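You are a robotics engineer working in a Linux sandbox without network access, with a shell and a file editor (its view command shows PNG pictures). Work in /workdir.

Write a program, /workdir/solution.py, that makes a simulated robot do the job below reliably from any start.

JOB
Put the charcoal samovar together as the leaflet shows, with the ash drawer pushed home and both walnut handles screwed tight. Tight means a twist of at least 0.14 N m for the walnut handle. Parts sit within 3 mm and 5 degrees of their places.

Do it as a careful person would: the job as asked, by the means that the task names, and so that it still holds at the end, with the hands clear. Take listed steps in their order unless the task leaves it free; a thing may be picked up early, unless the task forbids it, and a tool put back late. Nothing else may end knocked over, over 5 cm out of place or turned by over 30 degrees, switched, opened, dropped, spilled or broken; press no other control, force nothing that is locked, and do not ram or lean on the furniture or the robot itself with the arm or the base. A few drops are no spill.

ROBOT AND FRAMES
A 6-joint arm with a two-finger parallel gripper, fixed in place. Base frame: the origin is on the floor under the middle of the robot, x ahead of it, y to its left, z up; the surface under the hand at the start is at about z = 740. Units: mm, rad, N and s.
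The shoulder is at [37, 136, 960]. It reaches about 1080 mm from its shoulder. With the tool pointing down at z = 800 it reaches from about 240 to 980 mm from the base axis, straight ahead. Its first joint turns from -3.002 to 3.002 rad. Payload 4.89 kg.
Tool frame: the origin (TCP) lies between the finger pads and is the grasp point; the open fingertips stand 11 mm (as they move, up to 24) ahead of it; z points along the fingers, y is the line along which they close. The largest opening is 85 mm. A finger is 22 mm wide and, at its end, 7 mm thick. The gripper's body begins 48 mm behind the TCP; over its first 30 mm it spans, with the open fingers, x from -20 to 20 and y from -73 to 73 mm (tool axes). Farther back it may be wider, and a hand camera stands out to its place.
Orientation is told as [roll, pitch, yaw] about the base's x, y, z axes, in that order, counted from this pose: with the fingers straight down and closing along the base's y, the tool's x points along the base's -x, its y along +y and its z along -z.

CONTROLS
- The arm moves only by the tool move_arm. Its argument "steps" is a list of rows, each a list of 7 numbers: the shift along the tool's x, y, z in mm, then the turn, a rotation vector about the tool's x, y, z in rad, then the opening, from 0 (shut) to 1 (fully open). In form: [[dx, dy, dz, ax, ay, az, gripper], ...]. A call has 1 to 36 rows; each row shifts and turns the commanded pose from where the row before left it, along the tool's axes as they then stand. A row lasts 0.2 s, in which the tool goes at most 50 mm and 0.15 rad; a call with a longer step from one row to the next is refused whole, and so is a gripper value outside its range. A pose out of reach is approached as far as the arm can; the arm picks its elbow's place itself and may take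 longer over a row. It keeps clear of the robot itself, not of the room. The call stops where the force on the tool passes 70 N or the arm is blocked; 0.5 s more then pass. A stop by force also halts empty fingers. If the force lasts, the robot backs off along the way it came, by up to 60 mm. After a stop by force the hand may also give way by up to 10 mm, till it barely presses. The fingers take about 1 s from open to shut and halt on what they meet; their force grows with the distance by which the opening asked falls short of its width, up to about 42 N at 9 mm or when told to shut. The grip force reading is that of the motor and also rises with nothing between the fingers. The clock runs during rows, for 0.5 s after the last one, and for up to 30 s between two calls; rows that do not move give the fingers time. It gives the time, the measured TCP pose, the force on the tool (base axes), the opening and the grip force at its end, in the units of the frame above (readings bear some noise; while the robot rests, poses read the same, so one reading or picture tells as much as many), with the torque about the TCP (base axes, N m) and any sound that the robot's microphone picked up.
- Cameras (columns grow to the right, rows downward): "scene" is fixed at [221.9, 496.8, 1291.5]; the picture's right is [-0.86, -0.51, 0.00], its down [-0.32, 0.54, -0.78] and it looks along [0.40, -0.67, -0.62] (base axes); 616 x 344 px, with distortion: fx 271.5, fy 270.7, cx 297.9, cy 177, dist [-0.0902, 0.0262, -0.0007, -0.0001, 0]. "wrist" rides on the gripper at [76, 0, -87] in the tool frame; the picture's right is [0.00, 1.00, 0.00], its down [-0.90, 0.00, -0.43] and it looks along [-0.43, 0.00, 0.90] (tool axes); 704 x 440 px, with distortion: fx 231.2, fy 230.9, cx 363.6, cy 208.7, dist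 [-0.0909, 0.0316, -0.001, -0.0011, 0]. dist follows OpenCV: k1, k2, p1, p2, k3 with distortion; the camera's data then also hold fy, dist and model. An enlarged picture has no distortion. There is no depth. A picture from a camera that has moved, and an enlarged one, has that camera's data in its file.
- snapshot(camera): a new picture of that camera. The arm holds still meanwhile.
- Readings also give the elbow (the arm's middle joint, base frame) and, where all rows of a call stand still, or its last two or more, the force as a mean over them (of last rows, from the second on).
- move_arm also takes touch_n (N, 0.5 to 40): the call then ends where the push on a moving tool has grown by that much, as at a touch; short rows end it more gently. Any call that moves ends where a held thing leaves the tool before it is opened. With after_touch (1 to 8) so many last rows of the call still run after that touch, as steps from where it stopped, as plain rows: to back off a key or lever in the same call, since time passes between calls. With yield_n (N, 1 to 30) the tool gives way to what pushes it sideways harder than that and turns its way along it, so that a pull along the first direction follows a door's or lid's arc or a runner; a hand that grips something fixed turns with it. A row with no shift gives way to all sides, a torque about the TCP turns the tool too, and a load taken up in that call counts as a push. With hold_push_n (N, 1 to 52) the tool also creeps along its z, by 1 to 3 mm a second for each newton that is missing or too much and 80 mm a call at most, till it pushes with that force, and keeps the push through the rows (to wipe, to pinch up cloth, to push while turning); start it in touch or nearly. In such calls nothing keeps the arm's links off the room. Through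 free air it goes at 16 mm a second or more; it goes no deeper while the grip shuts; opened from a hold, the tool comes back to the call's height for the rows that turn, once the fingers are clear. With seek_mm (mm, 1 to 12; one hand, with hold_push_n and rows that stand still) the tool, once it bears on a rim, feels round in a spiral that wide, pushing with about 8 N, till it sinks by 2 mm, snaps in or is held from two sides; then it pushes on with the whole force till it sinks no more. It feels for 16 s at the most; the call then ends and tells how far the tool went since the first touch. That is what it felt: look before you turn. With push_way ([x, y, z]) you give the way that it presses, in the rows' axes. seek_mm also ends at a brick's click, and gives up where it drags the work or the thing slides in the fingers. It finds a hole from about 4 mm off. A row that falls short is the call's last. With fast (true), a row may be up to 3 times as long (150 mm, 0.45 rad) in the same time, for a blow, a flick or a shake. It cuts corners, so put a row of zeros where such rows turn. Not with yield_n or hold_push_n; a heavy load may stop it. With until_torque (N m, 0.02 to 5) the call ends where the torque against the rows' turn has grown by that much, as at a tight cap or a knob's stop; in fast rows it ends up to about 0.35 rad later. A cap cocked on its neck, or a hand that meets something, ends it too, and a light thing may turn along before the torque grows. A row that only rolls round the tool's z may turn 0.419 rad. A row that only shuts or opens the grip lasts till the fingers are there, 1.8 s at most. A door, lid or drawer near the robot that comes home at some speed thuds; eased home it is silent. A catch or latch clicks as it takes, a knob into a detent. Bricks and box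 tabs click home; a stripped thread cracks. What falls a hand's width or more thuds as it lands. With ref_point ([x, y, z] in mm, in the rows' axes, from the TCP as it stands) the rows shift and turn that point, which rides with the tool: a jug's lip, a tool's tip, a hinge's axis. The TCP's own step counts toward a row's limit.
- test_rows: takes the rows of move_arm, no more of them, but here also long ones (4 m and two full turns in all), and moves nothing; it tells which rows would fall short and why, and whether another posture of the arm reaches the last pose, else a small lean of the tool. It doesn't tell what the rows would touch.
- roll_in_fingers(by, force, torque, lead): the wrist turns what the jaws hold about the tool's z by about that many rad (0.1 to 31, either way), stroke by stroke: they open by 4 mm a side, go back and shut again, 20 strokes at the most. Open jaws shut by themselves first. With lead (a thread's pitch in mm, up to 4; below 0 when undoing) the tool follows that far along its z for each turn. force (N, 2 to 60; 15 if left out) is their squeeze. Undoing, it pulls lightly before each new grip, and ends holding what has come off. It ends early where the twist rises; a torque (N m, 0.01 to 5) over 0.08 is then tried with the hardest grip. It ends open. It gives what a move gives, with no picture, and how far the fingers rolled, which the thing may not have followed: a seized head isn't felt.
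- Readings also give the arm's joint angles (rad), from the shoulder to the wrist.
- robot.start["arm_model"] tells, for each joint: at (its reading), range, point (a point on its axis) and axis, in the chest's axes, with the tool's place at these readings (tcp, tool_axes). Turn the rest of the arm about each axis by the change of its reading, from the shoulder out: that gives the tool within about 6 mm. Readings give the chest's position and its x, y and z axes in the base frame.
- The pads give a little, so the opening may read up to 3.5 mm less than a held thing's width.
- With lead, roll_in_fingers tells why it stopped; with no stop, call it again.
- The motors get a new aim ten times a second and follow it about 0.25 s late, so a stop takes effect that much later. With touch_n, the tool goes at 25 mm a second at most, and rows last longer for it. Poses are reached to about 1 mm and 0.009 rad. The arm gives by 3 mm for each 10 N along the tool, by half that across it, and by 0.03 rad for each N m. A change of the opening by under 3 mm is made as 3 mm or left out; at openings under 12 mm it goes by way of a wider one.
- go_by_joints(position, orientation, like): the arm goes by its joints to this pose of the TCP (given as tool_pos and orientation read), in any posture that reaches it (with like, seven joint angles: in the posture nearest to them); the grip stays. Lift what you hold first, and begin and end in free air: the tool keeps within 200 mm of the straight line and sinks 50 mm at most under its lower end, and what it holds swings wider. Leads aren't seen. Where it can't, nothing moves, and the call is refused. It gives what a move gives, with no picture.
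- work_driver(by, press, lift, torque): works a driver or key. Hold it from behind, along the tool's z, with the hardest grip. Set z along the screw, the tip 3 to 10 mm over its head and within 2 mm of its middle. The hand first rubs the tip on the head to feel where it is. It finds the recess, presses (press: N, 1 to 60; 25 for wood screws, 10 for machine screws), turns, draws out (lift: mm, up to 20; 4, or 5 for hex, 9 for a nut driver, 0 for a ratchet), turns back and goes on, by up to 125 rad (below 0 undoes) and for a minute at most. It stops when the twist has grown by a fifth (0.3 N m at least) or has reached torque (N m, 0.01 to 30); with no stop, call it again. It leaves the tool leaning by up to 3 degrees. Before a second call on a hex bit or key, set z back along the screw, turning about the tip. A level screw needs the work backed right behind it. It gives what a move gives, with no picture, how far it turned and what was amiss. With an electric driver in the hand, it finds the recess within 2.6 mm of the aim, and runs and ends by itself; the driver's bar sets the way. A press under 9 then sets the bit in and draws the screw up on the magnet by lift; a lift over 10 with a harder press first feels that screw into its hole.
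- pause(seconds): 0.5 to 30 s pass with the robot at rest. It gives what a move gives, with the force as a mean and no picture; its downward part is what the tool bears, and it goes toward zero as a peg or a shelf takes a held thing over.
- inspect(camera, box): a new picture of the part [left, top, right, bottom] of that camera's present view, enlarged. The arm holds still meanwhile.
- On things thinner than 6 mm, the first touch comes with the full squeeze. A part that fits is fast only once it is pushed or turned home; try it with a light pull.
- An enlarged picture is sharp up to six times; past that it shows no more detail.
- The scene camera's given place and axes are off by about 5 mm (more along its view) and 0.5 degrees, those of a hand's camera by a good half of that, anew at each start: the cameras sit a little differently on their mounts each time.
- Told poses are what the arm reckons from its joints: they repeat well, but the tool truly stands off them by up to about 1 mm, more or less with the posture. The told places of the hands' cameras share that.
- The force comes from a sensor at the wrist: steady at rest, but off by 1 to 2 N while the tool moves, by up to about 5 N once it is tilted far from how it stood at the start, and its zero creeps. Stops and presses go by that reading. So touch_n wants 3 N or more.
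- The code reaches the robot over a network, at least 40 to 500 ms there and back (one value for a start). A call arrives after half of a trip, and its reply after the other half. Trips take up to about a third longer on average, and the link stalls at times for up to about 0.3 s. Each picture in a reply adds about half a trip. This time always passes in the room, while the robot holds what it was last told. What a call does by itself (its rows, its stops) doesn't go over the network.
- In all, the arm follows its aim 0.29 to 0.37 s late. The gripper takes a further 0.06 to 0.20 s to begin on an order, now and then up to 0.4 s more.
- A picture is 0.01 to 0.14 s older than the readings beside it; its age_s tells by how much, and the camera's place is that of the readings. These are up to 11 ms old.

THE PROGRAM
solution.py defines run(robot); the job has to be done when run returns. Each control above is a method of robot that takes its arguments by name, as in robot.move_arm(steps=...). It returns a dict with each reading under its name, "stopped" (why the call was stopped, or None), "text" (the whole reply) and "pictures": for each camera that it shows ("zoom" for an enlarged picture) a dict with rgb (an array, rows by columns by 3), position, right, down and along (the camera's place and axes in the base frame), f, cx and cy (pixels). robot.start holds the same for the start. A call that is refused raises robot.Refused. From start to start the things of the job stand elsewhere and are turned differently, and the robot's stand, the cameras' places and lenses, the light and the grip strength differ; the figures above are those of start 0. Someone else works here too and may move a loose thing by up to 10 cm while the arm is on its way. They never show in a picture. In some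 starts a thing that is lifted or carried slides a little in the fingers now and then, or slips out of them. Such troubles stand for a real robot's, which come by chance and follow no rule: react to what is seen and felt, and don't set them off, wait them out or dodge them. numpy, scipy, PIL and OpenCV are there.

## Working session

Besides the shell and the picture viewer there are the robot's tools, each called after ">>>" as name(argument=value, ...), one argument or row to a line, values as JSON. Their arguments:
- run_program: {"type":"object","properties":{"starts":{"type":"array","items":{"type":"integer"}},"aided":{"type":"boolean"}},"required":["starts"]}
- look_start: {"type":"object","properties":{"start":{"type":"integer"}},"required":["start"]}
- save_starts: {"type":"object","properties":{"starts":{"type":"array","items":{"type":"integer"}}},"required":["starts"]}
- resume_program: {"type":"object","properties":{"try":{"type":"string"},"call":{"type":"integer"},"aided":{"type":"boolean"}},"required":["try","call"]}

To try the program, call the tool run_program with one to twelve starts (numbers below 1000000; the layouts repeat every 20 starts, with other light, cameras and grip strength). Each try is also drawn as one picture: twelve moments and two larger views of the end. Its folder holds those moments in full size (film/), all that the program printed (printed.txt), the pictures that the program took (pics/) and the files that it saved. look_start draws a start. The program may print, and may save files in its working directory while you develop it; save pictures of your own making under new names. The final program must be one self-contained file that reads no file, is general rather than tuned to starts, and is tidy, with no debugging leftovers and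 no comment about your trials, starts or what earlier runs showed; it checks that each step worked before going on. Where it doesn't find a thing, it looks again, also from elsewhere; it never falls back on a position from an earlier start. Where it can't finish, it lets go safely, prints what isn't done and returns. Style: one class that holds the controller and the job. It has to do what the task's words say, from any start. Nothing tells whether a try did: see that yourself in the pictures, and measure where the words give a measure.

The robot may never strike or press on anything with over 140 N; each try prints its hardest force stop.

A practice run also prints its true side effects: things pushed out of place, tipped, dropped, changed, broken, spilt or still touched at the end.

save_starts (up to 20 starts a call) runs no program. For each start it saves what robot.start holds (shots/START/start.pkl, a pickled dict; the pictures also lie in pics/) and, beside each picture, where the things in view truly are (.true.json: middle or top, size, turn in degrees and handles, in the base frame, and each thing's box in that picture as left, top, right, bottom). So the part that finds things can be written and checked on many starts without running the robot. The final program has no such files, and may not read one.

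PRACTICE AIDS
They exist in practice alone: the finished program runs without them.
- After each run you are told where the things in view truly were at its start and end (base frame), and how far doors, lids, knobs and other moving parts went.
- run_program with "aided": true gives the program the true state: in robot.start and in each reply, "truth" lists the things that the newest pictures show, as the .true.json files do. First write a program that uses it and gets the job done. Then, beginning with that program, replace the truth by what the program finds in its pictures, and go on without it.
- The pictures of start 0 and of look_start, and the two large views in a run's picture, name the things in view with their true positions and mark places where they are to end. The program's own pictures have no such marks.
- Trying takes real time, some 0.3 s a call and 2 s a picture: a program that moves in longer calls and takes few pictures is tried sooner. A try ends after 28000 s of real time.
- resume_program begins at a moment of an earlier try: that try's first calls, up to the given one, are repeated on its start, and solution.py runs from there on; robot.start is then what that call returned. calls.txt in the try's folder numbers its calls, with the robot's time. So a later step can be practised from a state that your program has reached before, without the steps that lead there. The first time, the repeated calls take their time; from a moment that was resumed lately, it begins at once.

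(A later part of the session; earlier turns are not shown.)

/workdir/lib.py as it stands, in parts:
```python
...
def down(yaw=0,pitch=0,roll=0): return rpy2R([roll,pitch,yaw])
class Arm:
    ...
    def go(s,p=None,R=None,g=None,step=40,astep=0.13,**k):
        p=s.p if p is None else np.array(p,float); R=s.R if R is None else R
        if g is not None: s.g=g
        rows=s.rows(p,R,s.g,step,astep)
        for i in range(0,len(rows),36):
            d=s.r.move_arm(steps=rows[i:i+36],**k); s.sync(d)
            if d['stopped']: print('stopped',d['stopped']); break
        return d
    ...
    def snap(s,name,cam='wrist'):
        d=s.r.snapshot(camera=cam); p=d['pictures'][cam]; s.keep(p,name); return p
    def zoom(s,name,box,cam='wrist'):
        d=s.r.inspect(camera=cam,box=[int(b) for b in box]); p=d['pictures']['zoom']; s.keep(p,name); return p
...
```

>>> run_program(
  starts=[3],
  aided=true,
)

```text
start 3: the program ran to its end; ended at 2 s after 3 calls; force stops 0; side effects: none; picture: runs/003_start3/film.png
truly, at the start (base frame, mm): ash drawer middle [520.0, -409.0, 756.0], turned -90.0 degrees; drip bowl middle [521.0, 270.0, 758.0], turned -93.0 degrees; fire pipe middle [680.0, -485.0, 811.0], turned -90.0 degrees; tank lid middle [648.0, 226.0, 765.0], turned -93.0 degrees; pierced crown middle [684.0, -397.0, 761.0], turned -178.0 degrees; enamel teapot middle [526.0, 132.0, 778.0], turned -93.0 degrees; enamel teapot lid middle [656.0, 92.0, 759.0], turned -93.0 degrees; tap key middle [600.0, -495.0, 772.0], turned -90.0 degrees; walnut handle middle [600.0, -330.0, 766.0], turned 90.0 degrees; walnut handle middle [568.0, -385.0, 757.0], turned -77.0 degrees; charcoal samovar middle [751.0, -120.0, 815.0], turned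 -90.0 degrees; slate samovar tray middle [601.0, 181.0, 747.0], turned -93.0 degrees
truly, at the end (base frame, mm): ash drawer middle [520.0, -409.0, 756.0], turned -90.0 degrees; drip bowl middle [521.0, 270.0, 758.0], turned -93.0 degrees; fire pipe middle [680.0, -485.0, 811.0], turned -90.0 degrees; tank lid middle [648.0, 226.0, 765.0], turned -93.0 degrees; pierced crown middle [684.0, -397.0, 761.0], turned -178.0 degrees; enamel teapot middle [526.0, 132.0, 778.0], turned -93.0 degrees; enamel teapot lid middle [656.0, 92.0, 759.0], turned -93.0 degrees; tap key middle [600.0, -495.0, 772.0], turned -90.0 degrees; walnut handle middle [600.0, -330.0, 766.0], turned 90.0 degrees; walnut handle middle [568.0, -385.0, 757.0], turned -77.0 degrees; charcoal samovar middle [751.0, -120.0, 815.0], turned -90.0 degrees; slate fittings tray middle [600.0, -410.0, 752.0], turned -90.0 degrees
 53.0, 28.0], 'yaw': -93.0, 'tilt': 0, 'foot_top_z': [744.0, 772.0]}, {'name': 'fire pipe', 'centre': [680.0, -485.0, 811.0], 'size': [36.0, 36.0, 135.0], 'yaw': -90.0, 'tilt': 0, 'foot_top_z': [744.0, 879.0]}, {'name': 'tank lid', 'centre': [648.0, 226.0, 765.0], 'size': [138.0, 135.0, 42.0], 'yaw': -93.0, 'tilt': 0, 'foot_top_z': [744.0, 786.0]}, {'name': 'pierced crown', 'centre': [684.0, -397.0, 761.0], 'size': [61.0, 61.0, 34.0], 'yaw': -178.0, 'tilt': 0, 'foot_top_z': [744.0, 778.0]}, {'name': 'enamel teapot', 'centre': [526.0, 132.0, 778.0], 'size': [131.0, 82.0, 68.0], 'yaw': -93.0, 'tilt': 0, 'foot_top_z': [744.0, 812.0]}, {'name': 'enamel teapot lid', 'centre': [656.0, 92.0, 759.0], 'size': [52.0, 52.0, 30.0], 'yaw': -93.0, 'tilt': 0, 'foot_top_z': [744.0, 774.0]}, {'name': 'tap key', 'centre': [600.0, -495.0, 772.0], 'size': [32.0, 18.0, 55.0], 'yaw': -90.0, 'tilt':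 0, 'foot_top_z': [744.0, 799.0]}, {'name': 'walnut handle', 'centre': [600.0, -330.0, 766.0], 'size': [27.0, 27.0, 44.0], 'yaw': 90.0, 'tilt': 0, 'foot_top_z': [744.0, 788.0]}, {'name': 'walnut handle', 'centre': [568.0, -385.0, 757.0], 'size': [27.0, 27.0, 44.0], 'yaw': -77.0, 'tilt': 90, 'foot_top_z': [744.0, 771.0]}, {'name': 'charcoal samovar', 'centre': [751.0, -120.0, 815.0], 'size': [240.0, 225.0, 150.0], 'yaw': -90.0, 'tilt': 0, 'foot_top_z': [740.0, 890.0]}, {'name': 'slate samovar tray', 'centre': [601.0, 181.0, 747.0], 'size': [260.0, 250.0, 14.0], 'yaw': -93.0, 'tilt': 0, 'foot_top_z': [740.0, 754.0]}]
{'position': array([ 402.6, -648.7, 1293.1]), 'right': array([ 0.4534, -0.8913,  0.    ]), 'down': array([-0.4779, -0.2431, -0.8441]), 'along': array([ 0.7523,  0.3827, -0.5362]), 'f': 695.7, 'cx': 275.7, 'cy': 221.4, 'age_s': 0.039, 'rgb': (346, 616, 3)}
clock: 2.1
tool_pos: [599.4, -200.6, 1049.3]
orientation: [0.002, -0.499, -0.004]
contact_force: [-0.6, 0.1, 1.9]
wrist_torque: [-0.05, 0.08, 0.02]
finger_gap: 85.2
finger_force: 0.0
joint angles: [-0.733, -0.002, 0.0, 1.995, 2.377, 1.244, -0.667]
elbow: [64.0, 5.9, 1385.1]
joints allow a turn about the tool's z of: [3.665, -2.269]
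chest position: [0.1, -0.1, 960.0]
chest axes: [[1.0, -0.0001, -0.0001], [0.0001, 1.0, 0.0], [0.0001, 0.0, 1.0]]
dict_keys(['stopped', 'text', 'clock', 'tool_pos', 'orientation', 'contact_force', 'wrist_torque', 'finger_gap', 'finger_force', 'joint angles', 'elbow', "joints allow a turn about the tool's z of", 'chest position', 'chest axes', 'truth', 'pictures'])
dict_keys([])
7.011338233947754
```

```bash
cd /workdir; ls -R runs/003_start3; cat runs/003_start3/calls.txt
```

```text
runs/003_start3:
calls.txt
film
film.png
leaf_all.pkl
leaf_all.png
pics
printed.txt
solution.py
w1.pkl
w1.png

runs/003_start3/film:
00_0s.png
01_0s.png
02_0s.png
03_0s.png
04_0s.png
05_0s.png
06_2s.png
07_2s.png
08_2s.png
09_2s.png
10_2s.png
11_2s.png

runs/003_start3/pics:
000_scene.json
000_scene.png
000_wrist.json
000_wrist.png
001_zoom.json
001_zoom.png
003_wrist.json
003_wrist.png
1 0.1 s inspect
2 2.1 s move_arm
3 2.2 s snapshot
```

View /workdir/runs/003_start3/film.png

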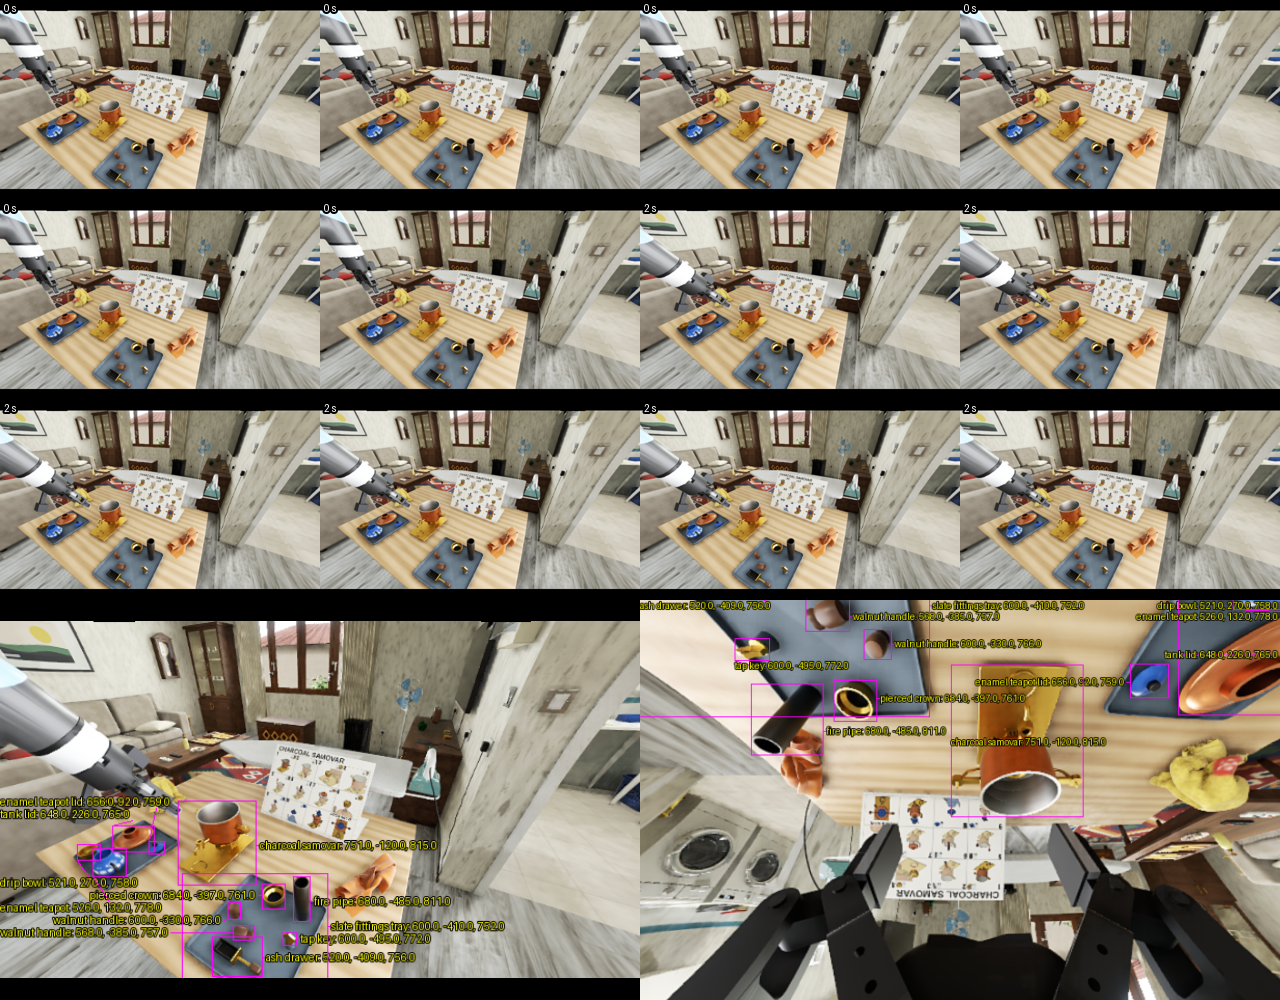

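```bash
cd /workdir; cat > solution.py <<'E'
import sys; sys.path.insert(0,'/workdir')
from lib import *
def look(a,name,target,dist,az,el,size,roll=0):
    "camera at dist from target; az = heading of view, el = downward angle"
    al=np.array([np.cos(az)*np.cos(el),np.sin(az)*np.cos(el),-np.sin(el)])
    R=down(az,-(np.pi/2-el-0.445))
    cam=np.array(target)-dist*al
    p=cam-R@np.array([76,0,-87])
    a.go([a.p[0],a.p[1],max(a.p[2],1020)])
    a.go([p[0],p[1],max(p[2],1020)],R)
    d=a.go(p,R)
    print(name,p.round(),a.p.round())
    w=231*size/dist/2
    a.zoom(name,[363-w*1.6,208-w,363+w*1.6,208+w])
def run(robot):
    a=Arm(robot)
    a.go([700,-260,1080],down(0,-0.9))
    a.snap('w1')
    S=np.array([751,-120,815])
    look(a,'s_top',S,350,0,1.5,260)
    look(a,'s_front',S,350,0,0.6,220)
    look(a,'s_fr2',S+[-40,0,-30],300,0.5,0.6,160)
    look(a,'s_left',S,330,-1.3,0.6,220)
    look(a,'fit',[600,-410,760],300,0,1.0,260)
    look(a,'pot',[600,180,760],300,0,1.0,260)
E
```

```text
(no output)
```

>>> run_program(
  starts=[3],
)

```text
start 3: the program ran to its end; ended at 37 s after 26 calls; force stops 0; side effects: none; picture: runs/004_start3/film.png
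truly, at the start (base frame, mm): ash drawer middle [520.0, -409.0, 756.0], turned -90.0 degrees; drip bowl middle [521.0, 270.0, 758.0], turned -93.0 degrees; fire pipe middle [680.0, -485.0, 811.0], turned -90.0 degrees; tank lid middle [648.0, 226.0, 765.0], turned -93.0 degrees; pierced crown middle [684.0, -397.0, 761.0], turned -178.0 degrees; enamel teapot middle [526.0, 132.0, 778.0], turned -93.0 degrees; enamel teapot lid middle [656.0, 92.0, 759.0], turned -93.0 degrees; tap key middle [600.0, -495.0, 772.0], turned -90.0 degrees; walnut handle middle [600.0, -330.0, 766.0], turned 90.0 degrees; walnut handle middle [568.0, -385.0, 757.0], turned -77.0 degrees; charcoal samovar middle [751.0, -120.0, 815.0], turned -90.0 degrees; slate samovar tray middle [601.0, 181.0, 747.0], turned -93.0 degrees
truly, at the end (base frame, mm): ash drawer middle [520.0, -409.0, 756.0], turned -90.0 degrees; drip bowl middle [521.0, 270.0, 758.0], turned -93.0 degrees; fire pipe middle [680.0, -485.0, 811.0], turned -90.0 degrees; tank lid middle [648.0, 226.0, 765.0], turned -93.0 degrees; pierced crown middle [684.0, -397.0, 761.0], turned -178.0 degrees; enamel teapot middle [526.0, 132.0, 778.0], turned -93.0 degrees; enamel teapot lid middle [656.0, 92.0, 759.0], turned -93.0 degrees; tap key middle [600.0, -495.0, 772.0], turned -90.0 degrees; walnut handle middle [600.0, -330.0, 766.0], turned 90.0 degrees; walnut handle middle [568.0, -385.0, 757.0], turned -77.0 degrees; slate samovar tray middle [601.0, 181.0, 747.0], turned -93.0 degrees; charcoal samovar middle [751.0, -120.0, 815.0], turned -90.0 degrees; yellow t-shirt middle [885.0, 384.0, 775.0], its own corners (two of the hem, then the upper outer ends) [[905.0, 295.0, 754.0], [919.0, 379.0, 742.0],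 [956.0, 455.0, 741.0], [795.0, 345.0, 744.0]], the middle of its top edge [843.0, 470.0, 744.0], 22% lying open
s_top [ 765. -120. 1055.] [ 765. -120. 1056.]
s_front [ 572. -120.  976.] [ 571. -120.  976.]
s_fr2 [ 590. -186.  917.] [ 590. -187.  918.]
s_left [707.  37. 964.] [708.  37. 965.]
fit [ 524. -410.  936.] [ 524. -410.  936.]
pot [524. 180. 936.] [524. 180. 935.]
```

```bash
cd /workdir; cat > mont.py <<'E'
import sys
from PIL import Image
# mont.py out cols [r] files
out=sys.argv[1]; cols=int(sys.argv[2]); fs=sys.argv[3:]
rot=False; sc=1
while fs[0] in('r',) or fs[0].startswith('x='):
    if fs[0]=='r': rot=True
    else: sc=float(fs[0][2:])
    fs=fs[1:]
ims=[Image.open(f).convert('RGB') for f in fs]
if rot: ims=[i.rotate(180) for i in ims]
if sc!=1: ims=[i.resize((int(i.width*sc),int(i.height*sc)),Image.LANCZOS) for i in ims]
w=max(i.width for i in ims);h=max(i.height for i in ims)
rows=(len(ims)+cols-1)//cols
M=Image.new('RGB',(w*cols,h*rows))
for k,i in enumerate(ims): M.paste(i,((k%cols)*w,(k//cols)*h))
M.save(out)
E
cd runs/004_start3; python3 ../../mont.py /workdir/m.png 2 r w1.png s_top.png s_front.png s_fr2.png s_left.png fit.png pot.png
```

```text
(no output)
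```

View /workdir/m.png

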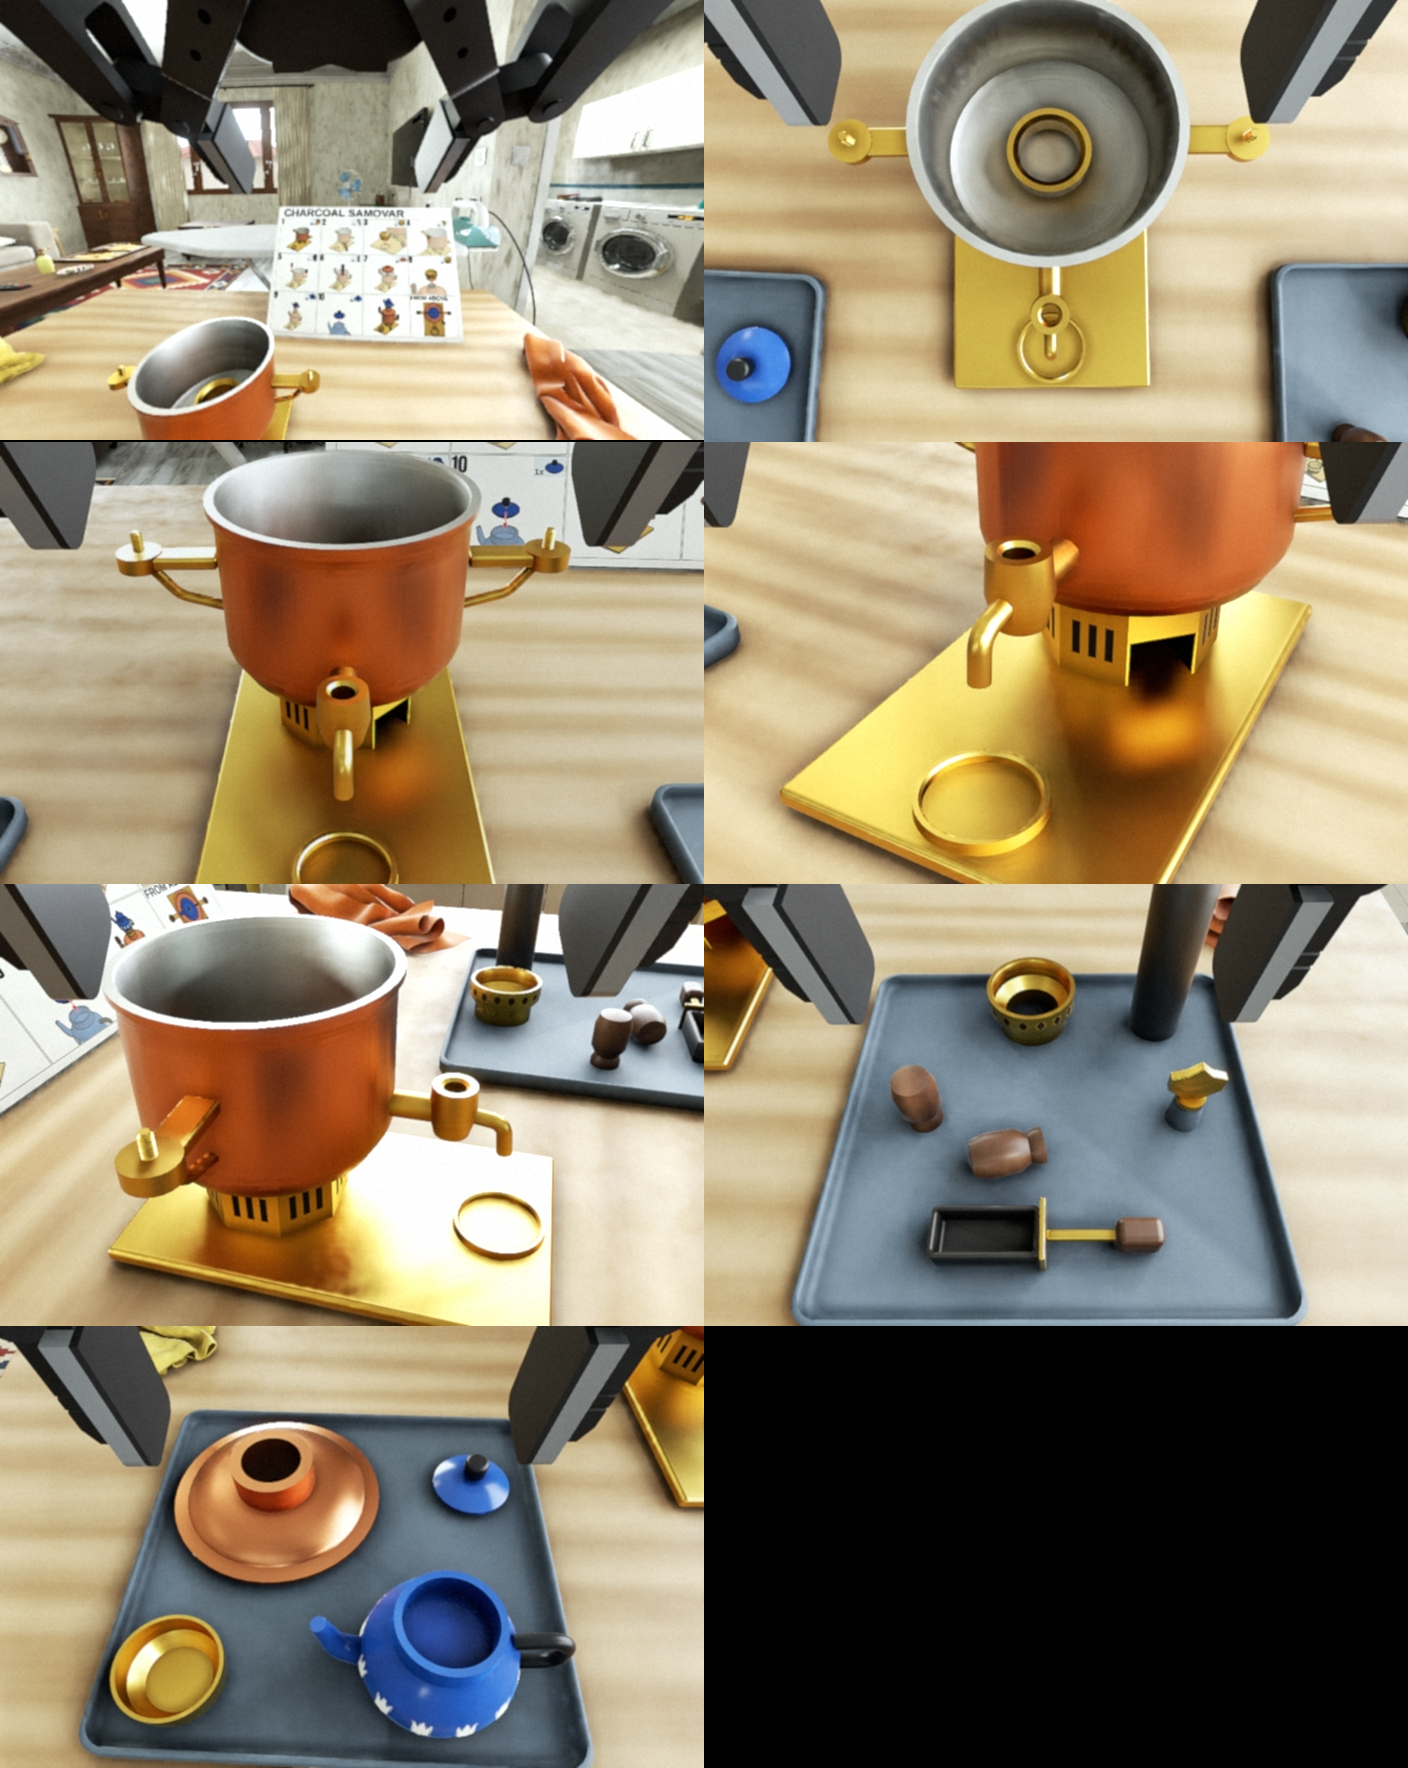

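```bash
cd /workdir; cat > solution.py <<'E'
import sys; sys.path.insert(0,'/workdir')
from lib import *
def run(robot):
    a=Arm(robot)
    a.go([700,-260,1080],down(0,-0.9))
    a.go([810,-275,1030],down(0,-0.6))
    p=a.snap('w1')
    # leaflet panels
    import itertools
    for i,(u,v) in enumerate(itertools.product([200,300,400,500],[90,160,230])):
        pass
E
cat >> solution.py <<'E'
    a.go([700,-260,1080],down(0,-0.9))
    k=0
    for y in (188,152,116):
        for x in (388,292):
            a.zoom(f'L{k}',[x-56,y-22-13,x+56,y+22+13]); k+=1
E
```

```text
(no output)
```

>>> run_program(
  starts=[3],
)

```text
start 3: the program ran to its end; ended at 8 s after 10 calls; force stops 0; side effects: none; picture: runs/005_start3/film.png
truly, at the start (base frame, mm): ash drawer middle [520.0, -409.0, 756.0], turned -90.0 degrees; drip bowl middle [521.0, 270.0, 758.0], turned -93.0 degrees; fire pipe middle [680.0, -485.0, 811.0], turned -90.0 degrees; tank lid middle [648.0, 226.0, 765.0], turned -93.0 degrees; pierced crown middle [684.0, -397.0, 761.0], turned -178.0 degrees; enamel teapot middle [526.0, 132.0, 778.0], turned -93.0 degrees; enamel teapot lid middle [656.0, 92.0, 759.0], turned -93.0 degrees; tap key middle [600.0, -495.0, 772.0], turned -90.0 degrees; walnut handle middle [600.0, -330.0, 766.0], turned 90.0 degrees; walnut handle middle [568.0, -385.0, 757.0], turned -77.0 degrees; charcoal samovar middle [751.0, -120.0, 815.0], turned -90.0 degrees; slate samovar tray middle [601.0, 181.0, 747.0], turned -93.0 degrees
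truly, at the end (base frame, mm): ash drawer middle [520.0, -409.0, 756.0], turned -90.0 degrees; drip bowl middle [521.0, 270.0, 758.0], turned -93.0 degrees; fire pipe middle [680.0, -485.0, 811.0], turned -90.0 degrees; tank lid middle [648.0, 226.0, 765.0], turned -93.0 degrees; pierced crown middle [684.0, -397.0, 761.0], turned -178.0 degrees; enamel teapot middle [526.0, 132.0, 778.0], turned -93.0 degrees; enamel teapot lid middle [656.0, 92.0, 759.0], turned -93.0 degrees; tap key middle [600.0, -495.0, 772.0], turned -90.0 degrees; walnut handle middle [600.0, -330.0, 766.0], turned 90.0 degrees; walnut handle middle [568.0, -385.0, 757.0], turned -77.0 degrees; charcoal samovar middle [751.0, -120.0, 815.0], turned -90.0 degrees; slate fittings tray middle [600.0, -410.0, 752.0], turned -90.0 degrees
```

```bash
cd /workdir/runs/005_start3; python3 ../../mont.py /workdir/m.png 2 r L0.png L1.png L2.png L3.png L4.png L5.png
```

```text
(no output)
```

View /workdir/m.png

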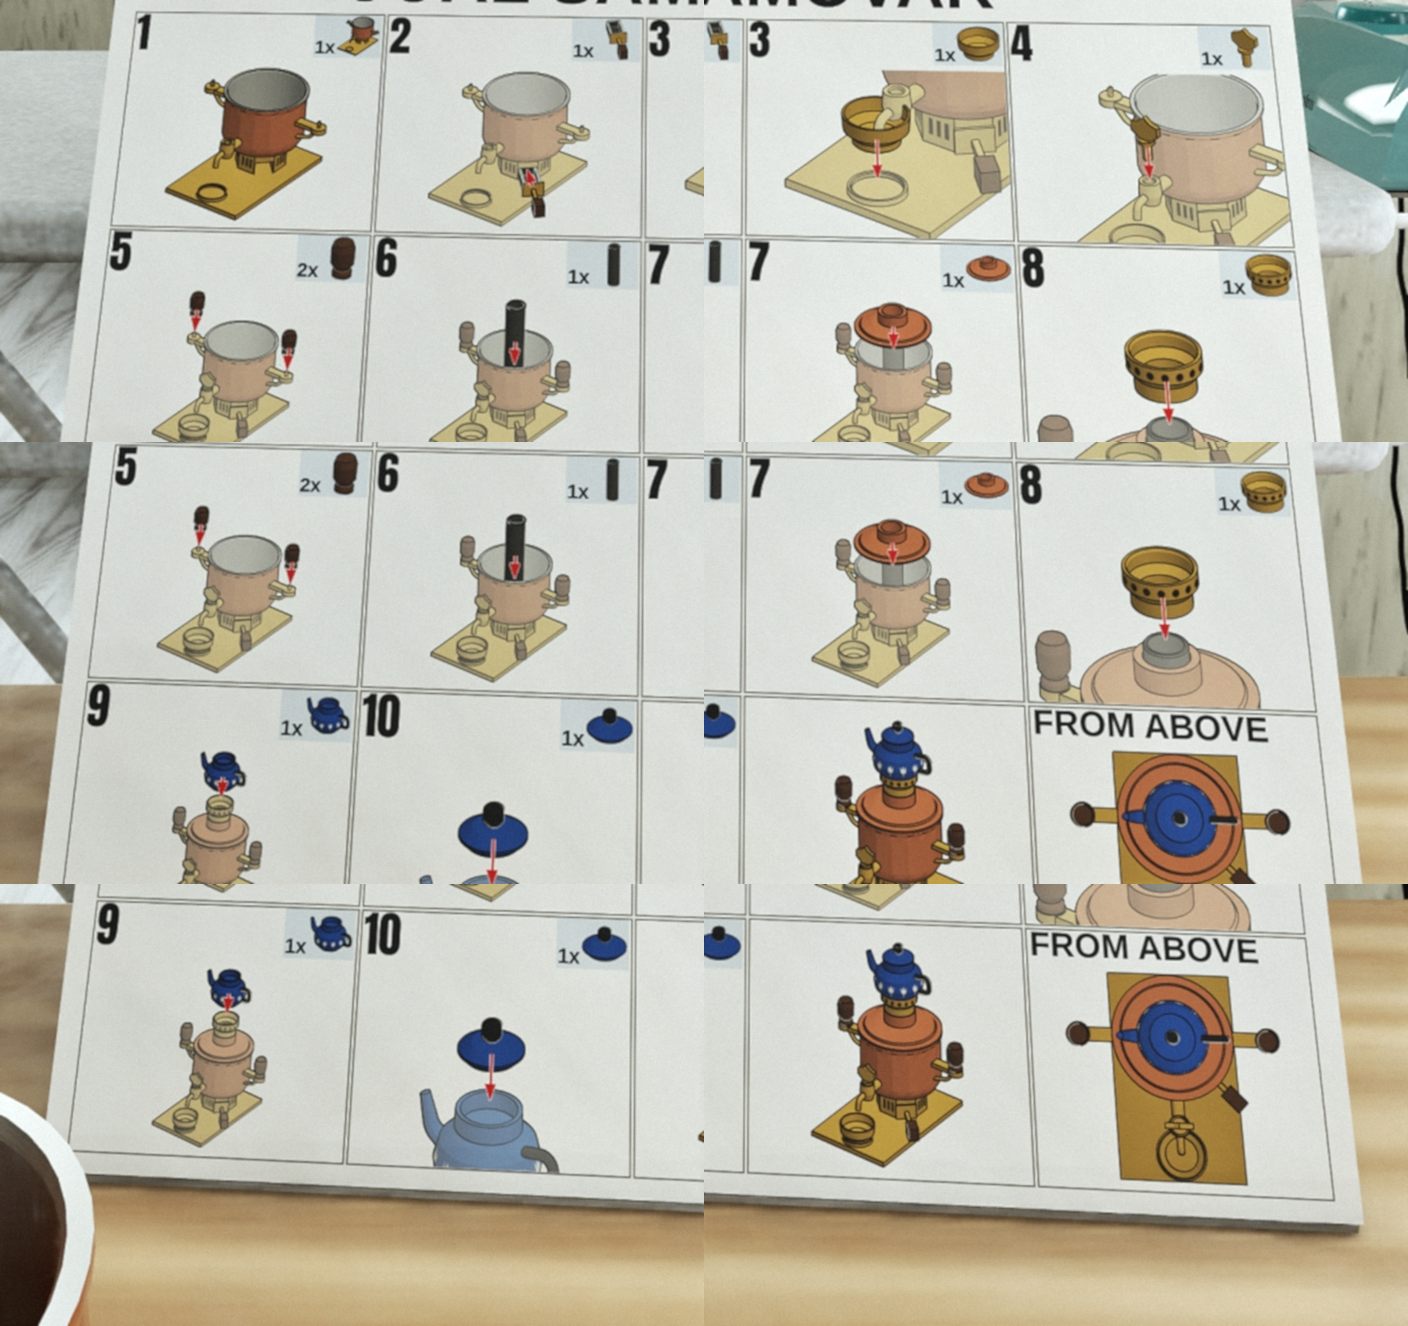

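```bash
cd /workdir; cat >> lib.py <<'E'
def look(a,name,target,dist,az,el,size,high=1040):
    "camera at dist from target; az = heading of view, el = downward angle"
    al=np.array([np.cos(az)*np.cos(el),np.sin(az)*np.cos(el),-np.sin(el)])
    R=down(az,-(np.pi/2-el-0.445))
    cam=np.array(target)-dist*al
    p=cam-R@np.array([76,0,-87])
    if a.p[2]<high-5: a.go([a.p[0],a.p[1],high])
    a.go([p[0],p[1],max(p[2],high)],R)
    if p[2]<high: a.go(p,R)
    print(name,p.round(),a.p.round(),a.last['joint angles'])
    w=231*size/dist/2
    return a.zoom(name,[363-w*1.6,208-w,363+w*1.6,208+w])
E
cat > solution.py <<'E'
import sys; sys.path.insert(0,'/workdir')
from lib import *
def run(robot):
    a=Arm(robot)
    t=time.time()
    S=np.array([751,-120,815]); A=np.array([800,-120,850])
    for i,az in enumerate([0,0.8,1.57,2.4,1.2,-0.8,-1.57,-2.4]):
        look(a,f'S{i}',A-[30,0,30],340,az,1.2,250,1000)
    a.go([650,-120,1050],down(0))
    look(a,'S8',S+[0,0,0],300,0,0.45,190,1000)
    look(a,'S9',[770,-150,770],230,0.785,0.45,90,1000)
    look(a,'S10',[710,-120,800],260,1.3,0.5,130,1000)
    look(a,'S11',[800,-220,860],180,0.2,0.45,60,1000)
    look(a,'S12',[800,-120,820],220,0,1.2,70,1000)
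    look(a,'S13',[700,-120,820],200,0,1.3,70,1000)
    for n,P,size in [('drawer',[520,-409,756],95),('pipe',[680,-485,811],150),('crown',[684,-397,761],70),('key',[600,-495,772],65),('hup',[600,-330,766],55),('hly',[568,-385,757],50),
       ('bowl',[521,270,758],65),('lid',[648,226,765],140),('pot',[526,132,778],110),('cap',[656,92,759],60)]:
        look(a,n+'0',P,260 if n=='pipe' else 220,0,1.35,size,950)
        look(a,n+'1',P,230,{'drawer':-0.3,'key':0,'hup':0.0,'hly':-0.3,'crown':-1.0,'bowl':0.3,'pot':0,'cap':0.9,'lid':0.3}.get(n,0),0.5,size,950)
    print(time.time()-t)
E
```

```text
(no output)
```

>>> run_program(
  starts=[3],
)

```text
start 3: the program ran to its end; ended at 164 s after 118 calls; force stops 0; side effects: none; picture: runs/006_start3/film.png
truly, at the start (base frame, mm): ash drawer middle [520.0, -409.0, 756.0], turned -90.0 degrees; drip bowl middle [521.0, 270.0, 758.0], turned -93.0 degrees; fire pipe middle [680.0, -485.0, 811.0], turned -90.0 degrees; tank lid middle [648.0, 226.0, 765.0], turned -93.0 degrees; pierced crown middle [684.0, -397.0, 761.0], turned -178.0 degrees; enamel teapot middle [526.0, 132.0, 778.0], turned -93.0 degrees; enamel teapot lid middle [656.0, 92.0, 759.0], turned -93.0 degrees; tap key middle [600.0, -495.0, 772.0], turned -90.0 degrees; walnut handle middle [600.0, -330.0, 766.0], turned 90.0 degrees; walnut handle middle [568.0, -385.0, 757.0], turned -77.0 degrees; charcoal samovar middle [751.0, -120.0, 815.0], turned -90.0 degrees; slate samovar tray middle [601.0, 181.0, 747.0], turned -93.0 degrees
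truly, at the end (base frame, mm): ash drawer middle [520.0, -409.0, 756.0], turned -90.0 degrees; drip bowl middle [521.0, 270.0, 758.0], turned -93.0 degrees; fire pipe middle [680.0, -485.0, 811.0], turned -90.0 degrees; tank lid middle [648.0, 226.0, 765.0], turned -93.0 degrees; pierced crown middle [684.0, -397.0, 761.0], turned -178.0 degrees; enamel teapot middle [526.0, 132.0, 778.0], turned -93.0 degrees; enamel teapot lid middle [656.0, 92.0, 759.0], turned -93.0 degrees; tap key middle [600.0, -495.0, 772.0], turned -90.0 degrees; walnut handle middle [600.0, -330.0, 766.0], turned 90.0 degrees; walnut handle middle [568.0, -385.0, 757.0], turned -77.0 degrees; slate samovar tray middle [601.0, 181.0, 747.0], turned -93.0 degrees; charcoal samovar middle [751.0, -120.0, 815.0], turned -90.0 degrees; slate fittings tray middle [600.0, -410.0, 752.0], turned -90.0 degrees
10.  -84. 1044.] [ 810.  -84. 1044.] [-0.312, 0.599, 0.0, 1.047, 1.686, 1.504, 2.089]
S8 [ 595. -120.  925.] [ 595. -120.  925.] [-0.642, 0.161, 0.0, 2.367, 3.101, 1.185, -0.527]
S9 [ 704. -216.  850.] [ 705. -217.  850.] [-0.756, 0.588, 0.0, 1.766, 2.377, 0.897, -1.534]
S10 [ 679. -231.  899.] [ 680. -232.  899.] [-0.761, 0.59, 0.0, 1.475, 1.735, 1.028, -2.149]
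S11 [ 753. -230.  918.] [ 752. -230.  917.] [-0.67, 0.524, 0.0, 1.798, 2.8, 1.073, -0.747]
S12 [ 790. -120.  933.] [ 790. -120.  932.] [-0.337, 0.684, 0.0, 1.168, 1.782, 1.593, -0.337]
S13 [ 706. -120.  914.] [ 706. -120.  914.] [-0.365, 0.56, 0.0, 1.408, 1.803, 1.635, -0.36]
drawer0 [ 527. -409.  869.] [ 527. -409.  869.] [-0.869, 0.534, 0.0, 1.592, 1.977, 1.74, -0.859]
drawer1 [ 435. -383.  840.] [ 435. -382.  840.] [-1.286, 0.351, 0.0, 2.384, 3.112, 1.059, -0.887]
pipe0 [ 678. -485.  963.] [ 678. -485.  963.] [-0.789, 0.876, 0.0, 0.74, 1.459, 1.73, -0.78]
pipe1 [ 591. -485.  895.] [ 591. -485.  895.] [-1.112, 0.546, 0.0, 1.761, 2.618, 1.016, -1.025]
crown0 [ 691. -397.  874.] [ 691. -397.  874.] [-0.696, 0.817, 0.0, 1.077, 1.717, 1.71, -0.682]
crown1 [ 636. -322.  845.] [ 635. -323.  846.] [-0.637, 0.572, 0.0, 2.007, 3.173, 1.782, 0.293]
key0 [ 607. -495.  885.] [ 607. -495.  885.] [-0.86, 0.777, 0.0, 1.126, 1.752, 1.744, -0.846]
key1 [ 511. -495.  856.] [ 511. -494.  856.] [-1.243, 0.527, 0.0, 1.902, 2.658, 0.984, -1.173]
hup0 [ 607. -330.  879.] [ 607. -330.  879.] [-0.7, 0.571, 0.0, 1.492, 1.885, 1.714, -0.686]
hup1 [ 511. -330.  850.] [ 511. -330.  850.] [-1.121, 0.353, 0.0, 2.286, 2.946, 1.012, -1.03]
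hly0 [ 575. -385.  870.] [ 575. -385.  870.] [-0.791, 0.585, 0.0, 1.499, 1.92, 1.73, -0.777]
hly1 [ 483. -359.  841.] [ 482. -358.  841.] [-1.154, 0.382, 0.0, 2.347, 3.17, 1.114, -0.75]
bowl0 [528. 270. 871.] [528. 270. 872.] [0.246, 0.372, 0.0, 1.815, 1.969, 1.513, 0.244]
bowl1 [436. 244. 842.] [436. 243. 843.] [0.257, 0.302, 0.0, 2.644, 3.569, 1.546, -0.035]
lid0 [655. 226. 878.] [655. 226. 878.] [0.14, 0.567, 0.0, 1.489, 1.838, 1.541, 0.136]
lid1 [563. 200. 849.] [562. 200. 849.] [0.065, 0.38, 0.0, 2.405, 3.398, 1.429, -0.194]
pot0 [533. 132. 891.] [533. 132. 891.] [-0.005, 0.253, 0.0, 1.92, 1.944, 1.569, -0.007]
pot1 [437. 132. 862.] [436. 132. 862.] [-0.012, 0.138, 0.0, 2.763, 3.526, 1.56, -0.009]
cap0 [663.  92. 872.] [663.  92. 872.] [-0.063, 0.525, 0.0, 1.574, 1.878, 1.587, -0.058]
cap1 [600.  22. 843.] [599.  23. 844.] [-0.49, 0.33, 0.0, 2.262, 2.712, 0.955, -1.358]
262.3395698070526
```

```bash
cd /workdir/runs/006_start3; python3 ../../mont.py /workdir/m.png 3 r x=0.8 S8.png S9.png S10.png S11.png S12.png S13.png drawer0.png drawer1.png key0.png key1.png hup1.png hly1.png; python3 ../../mont.py /workdir/m2.png 3 r x=0.8 pipe1.png crown0.png crown1.png bowl0.png bowl1.png lid1.png pot0.png pot1.png cap1.png
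```

```text
(no output)
```

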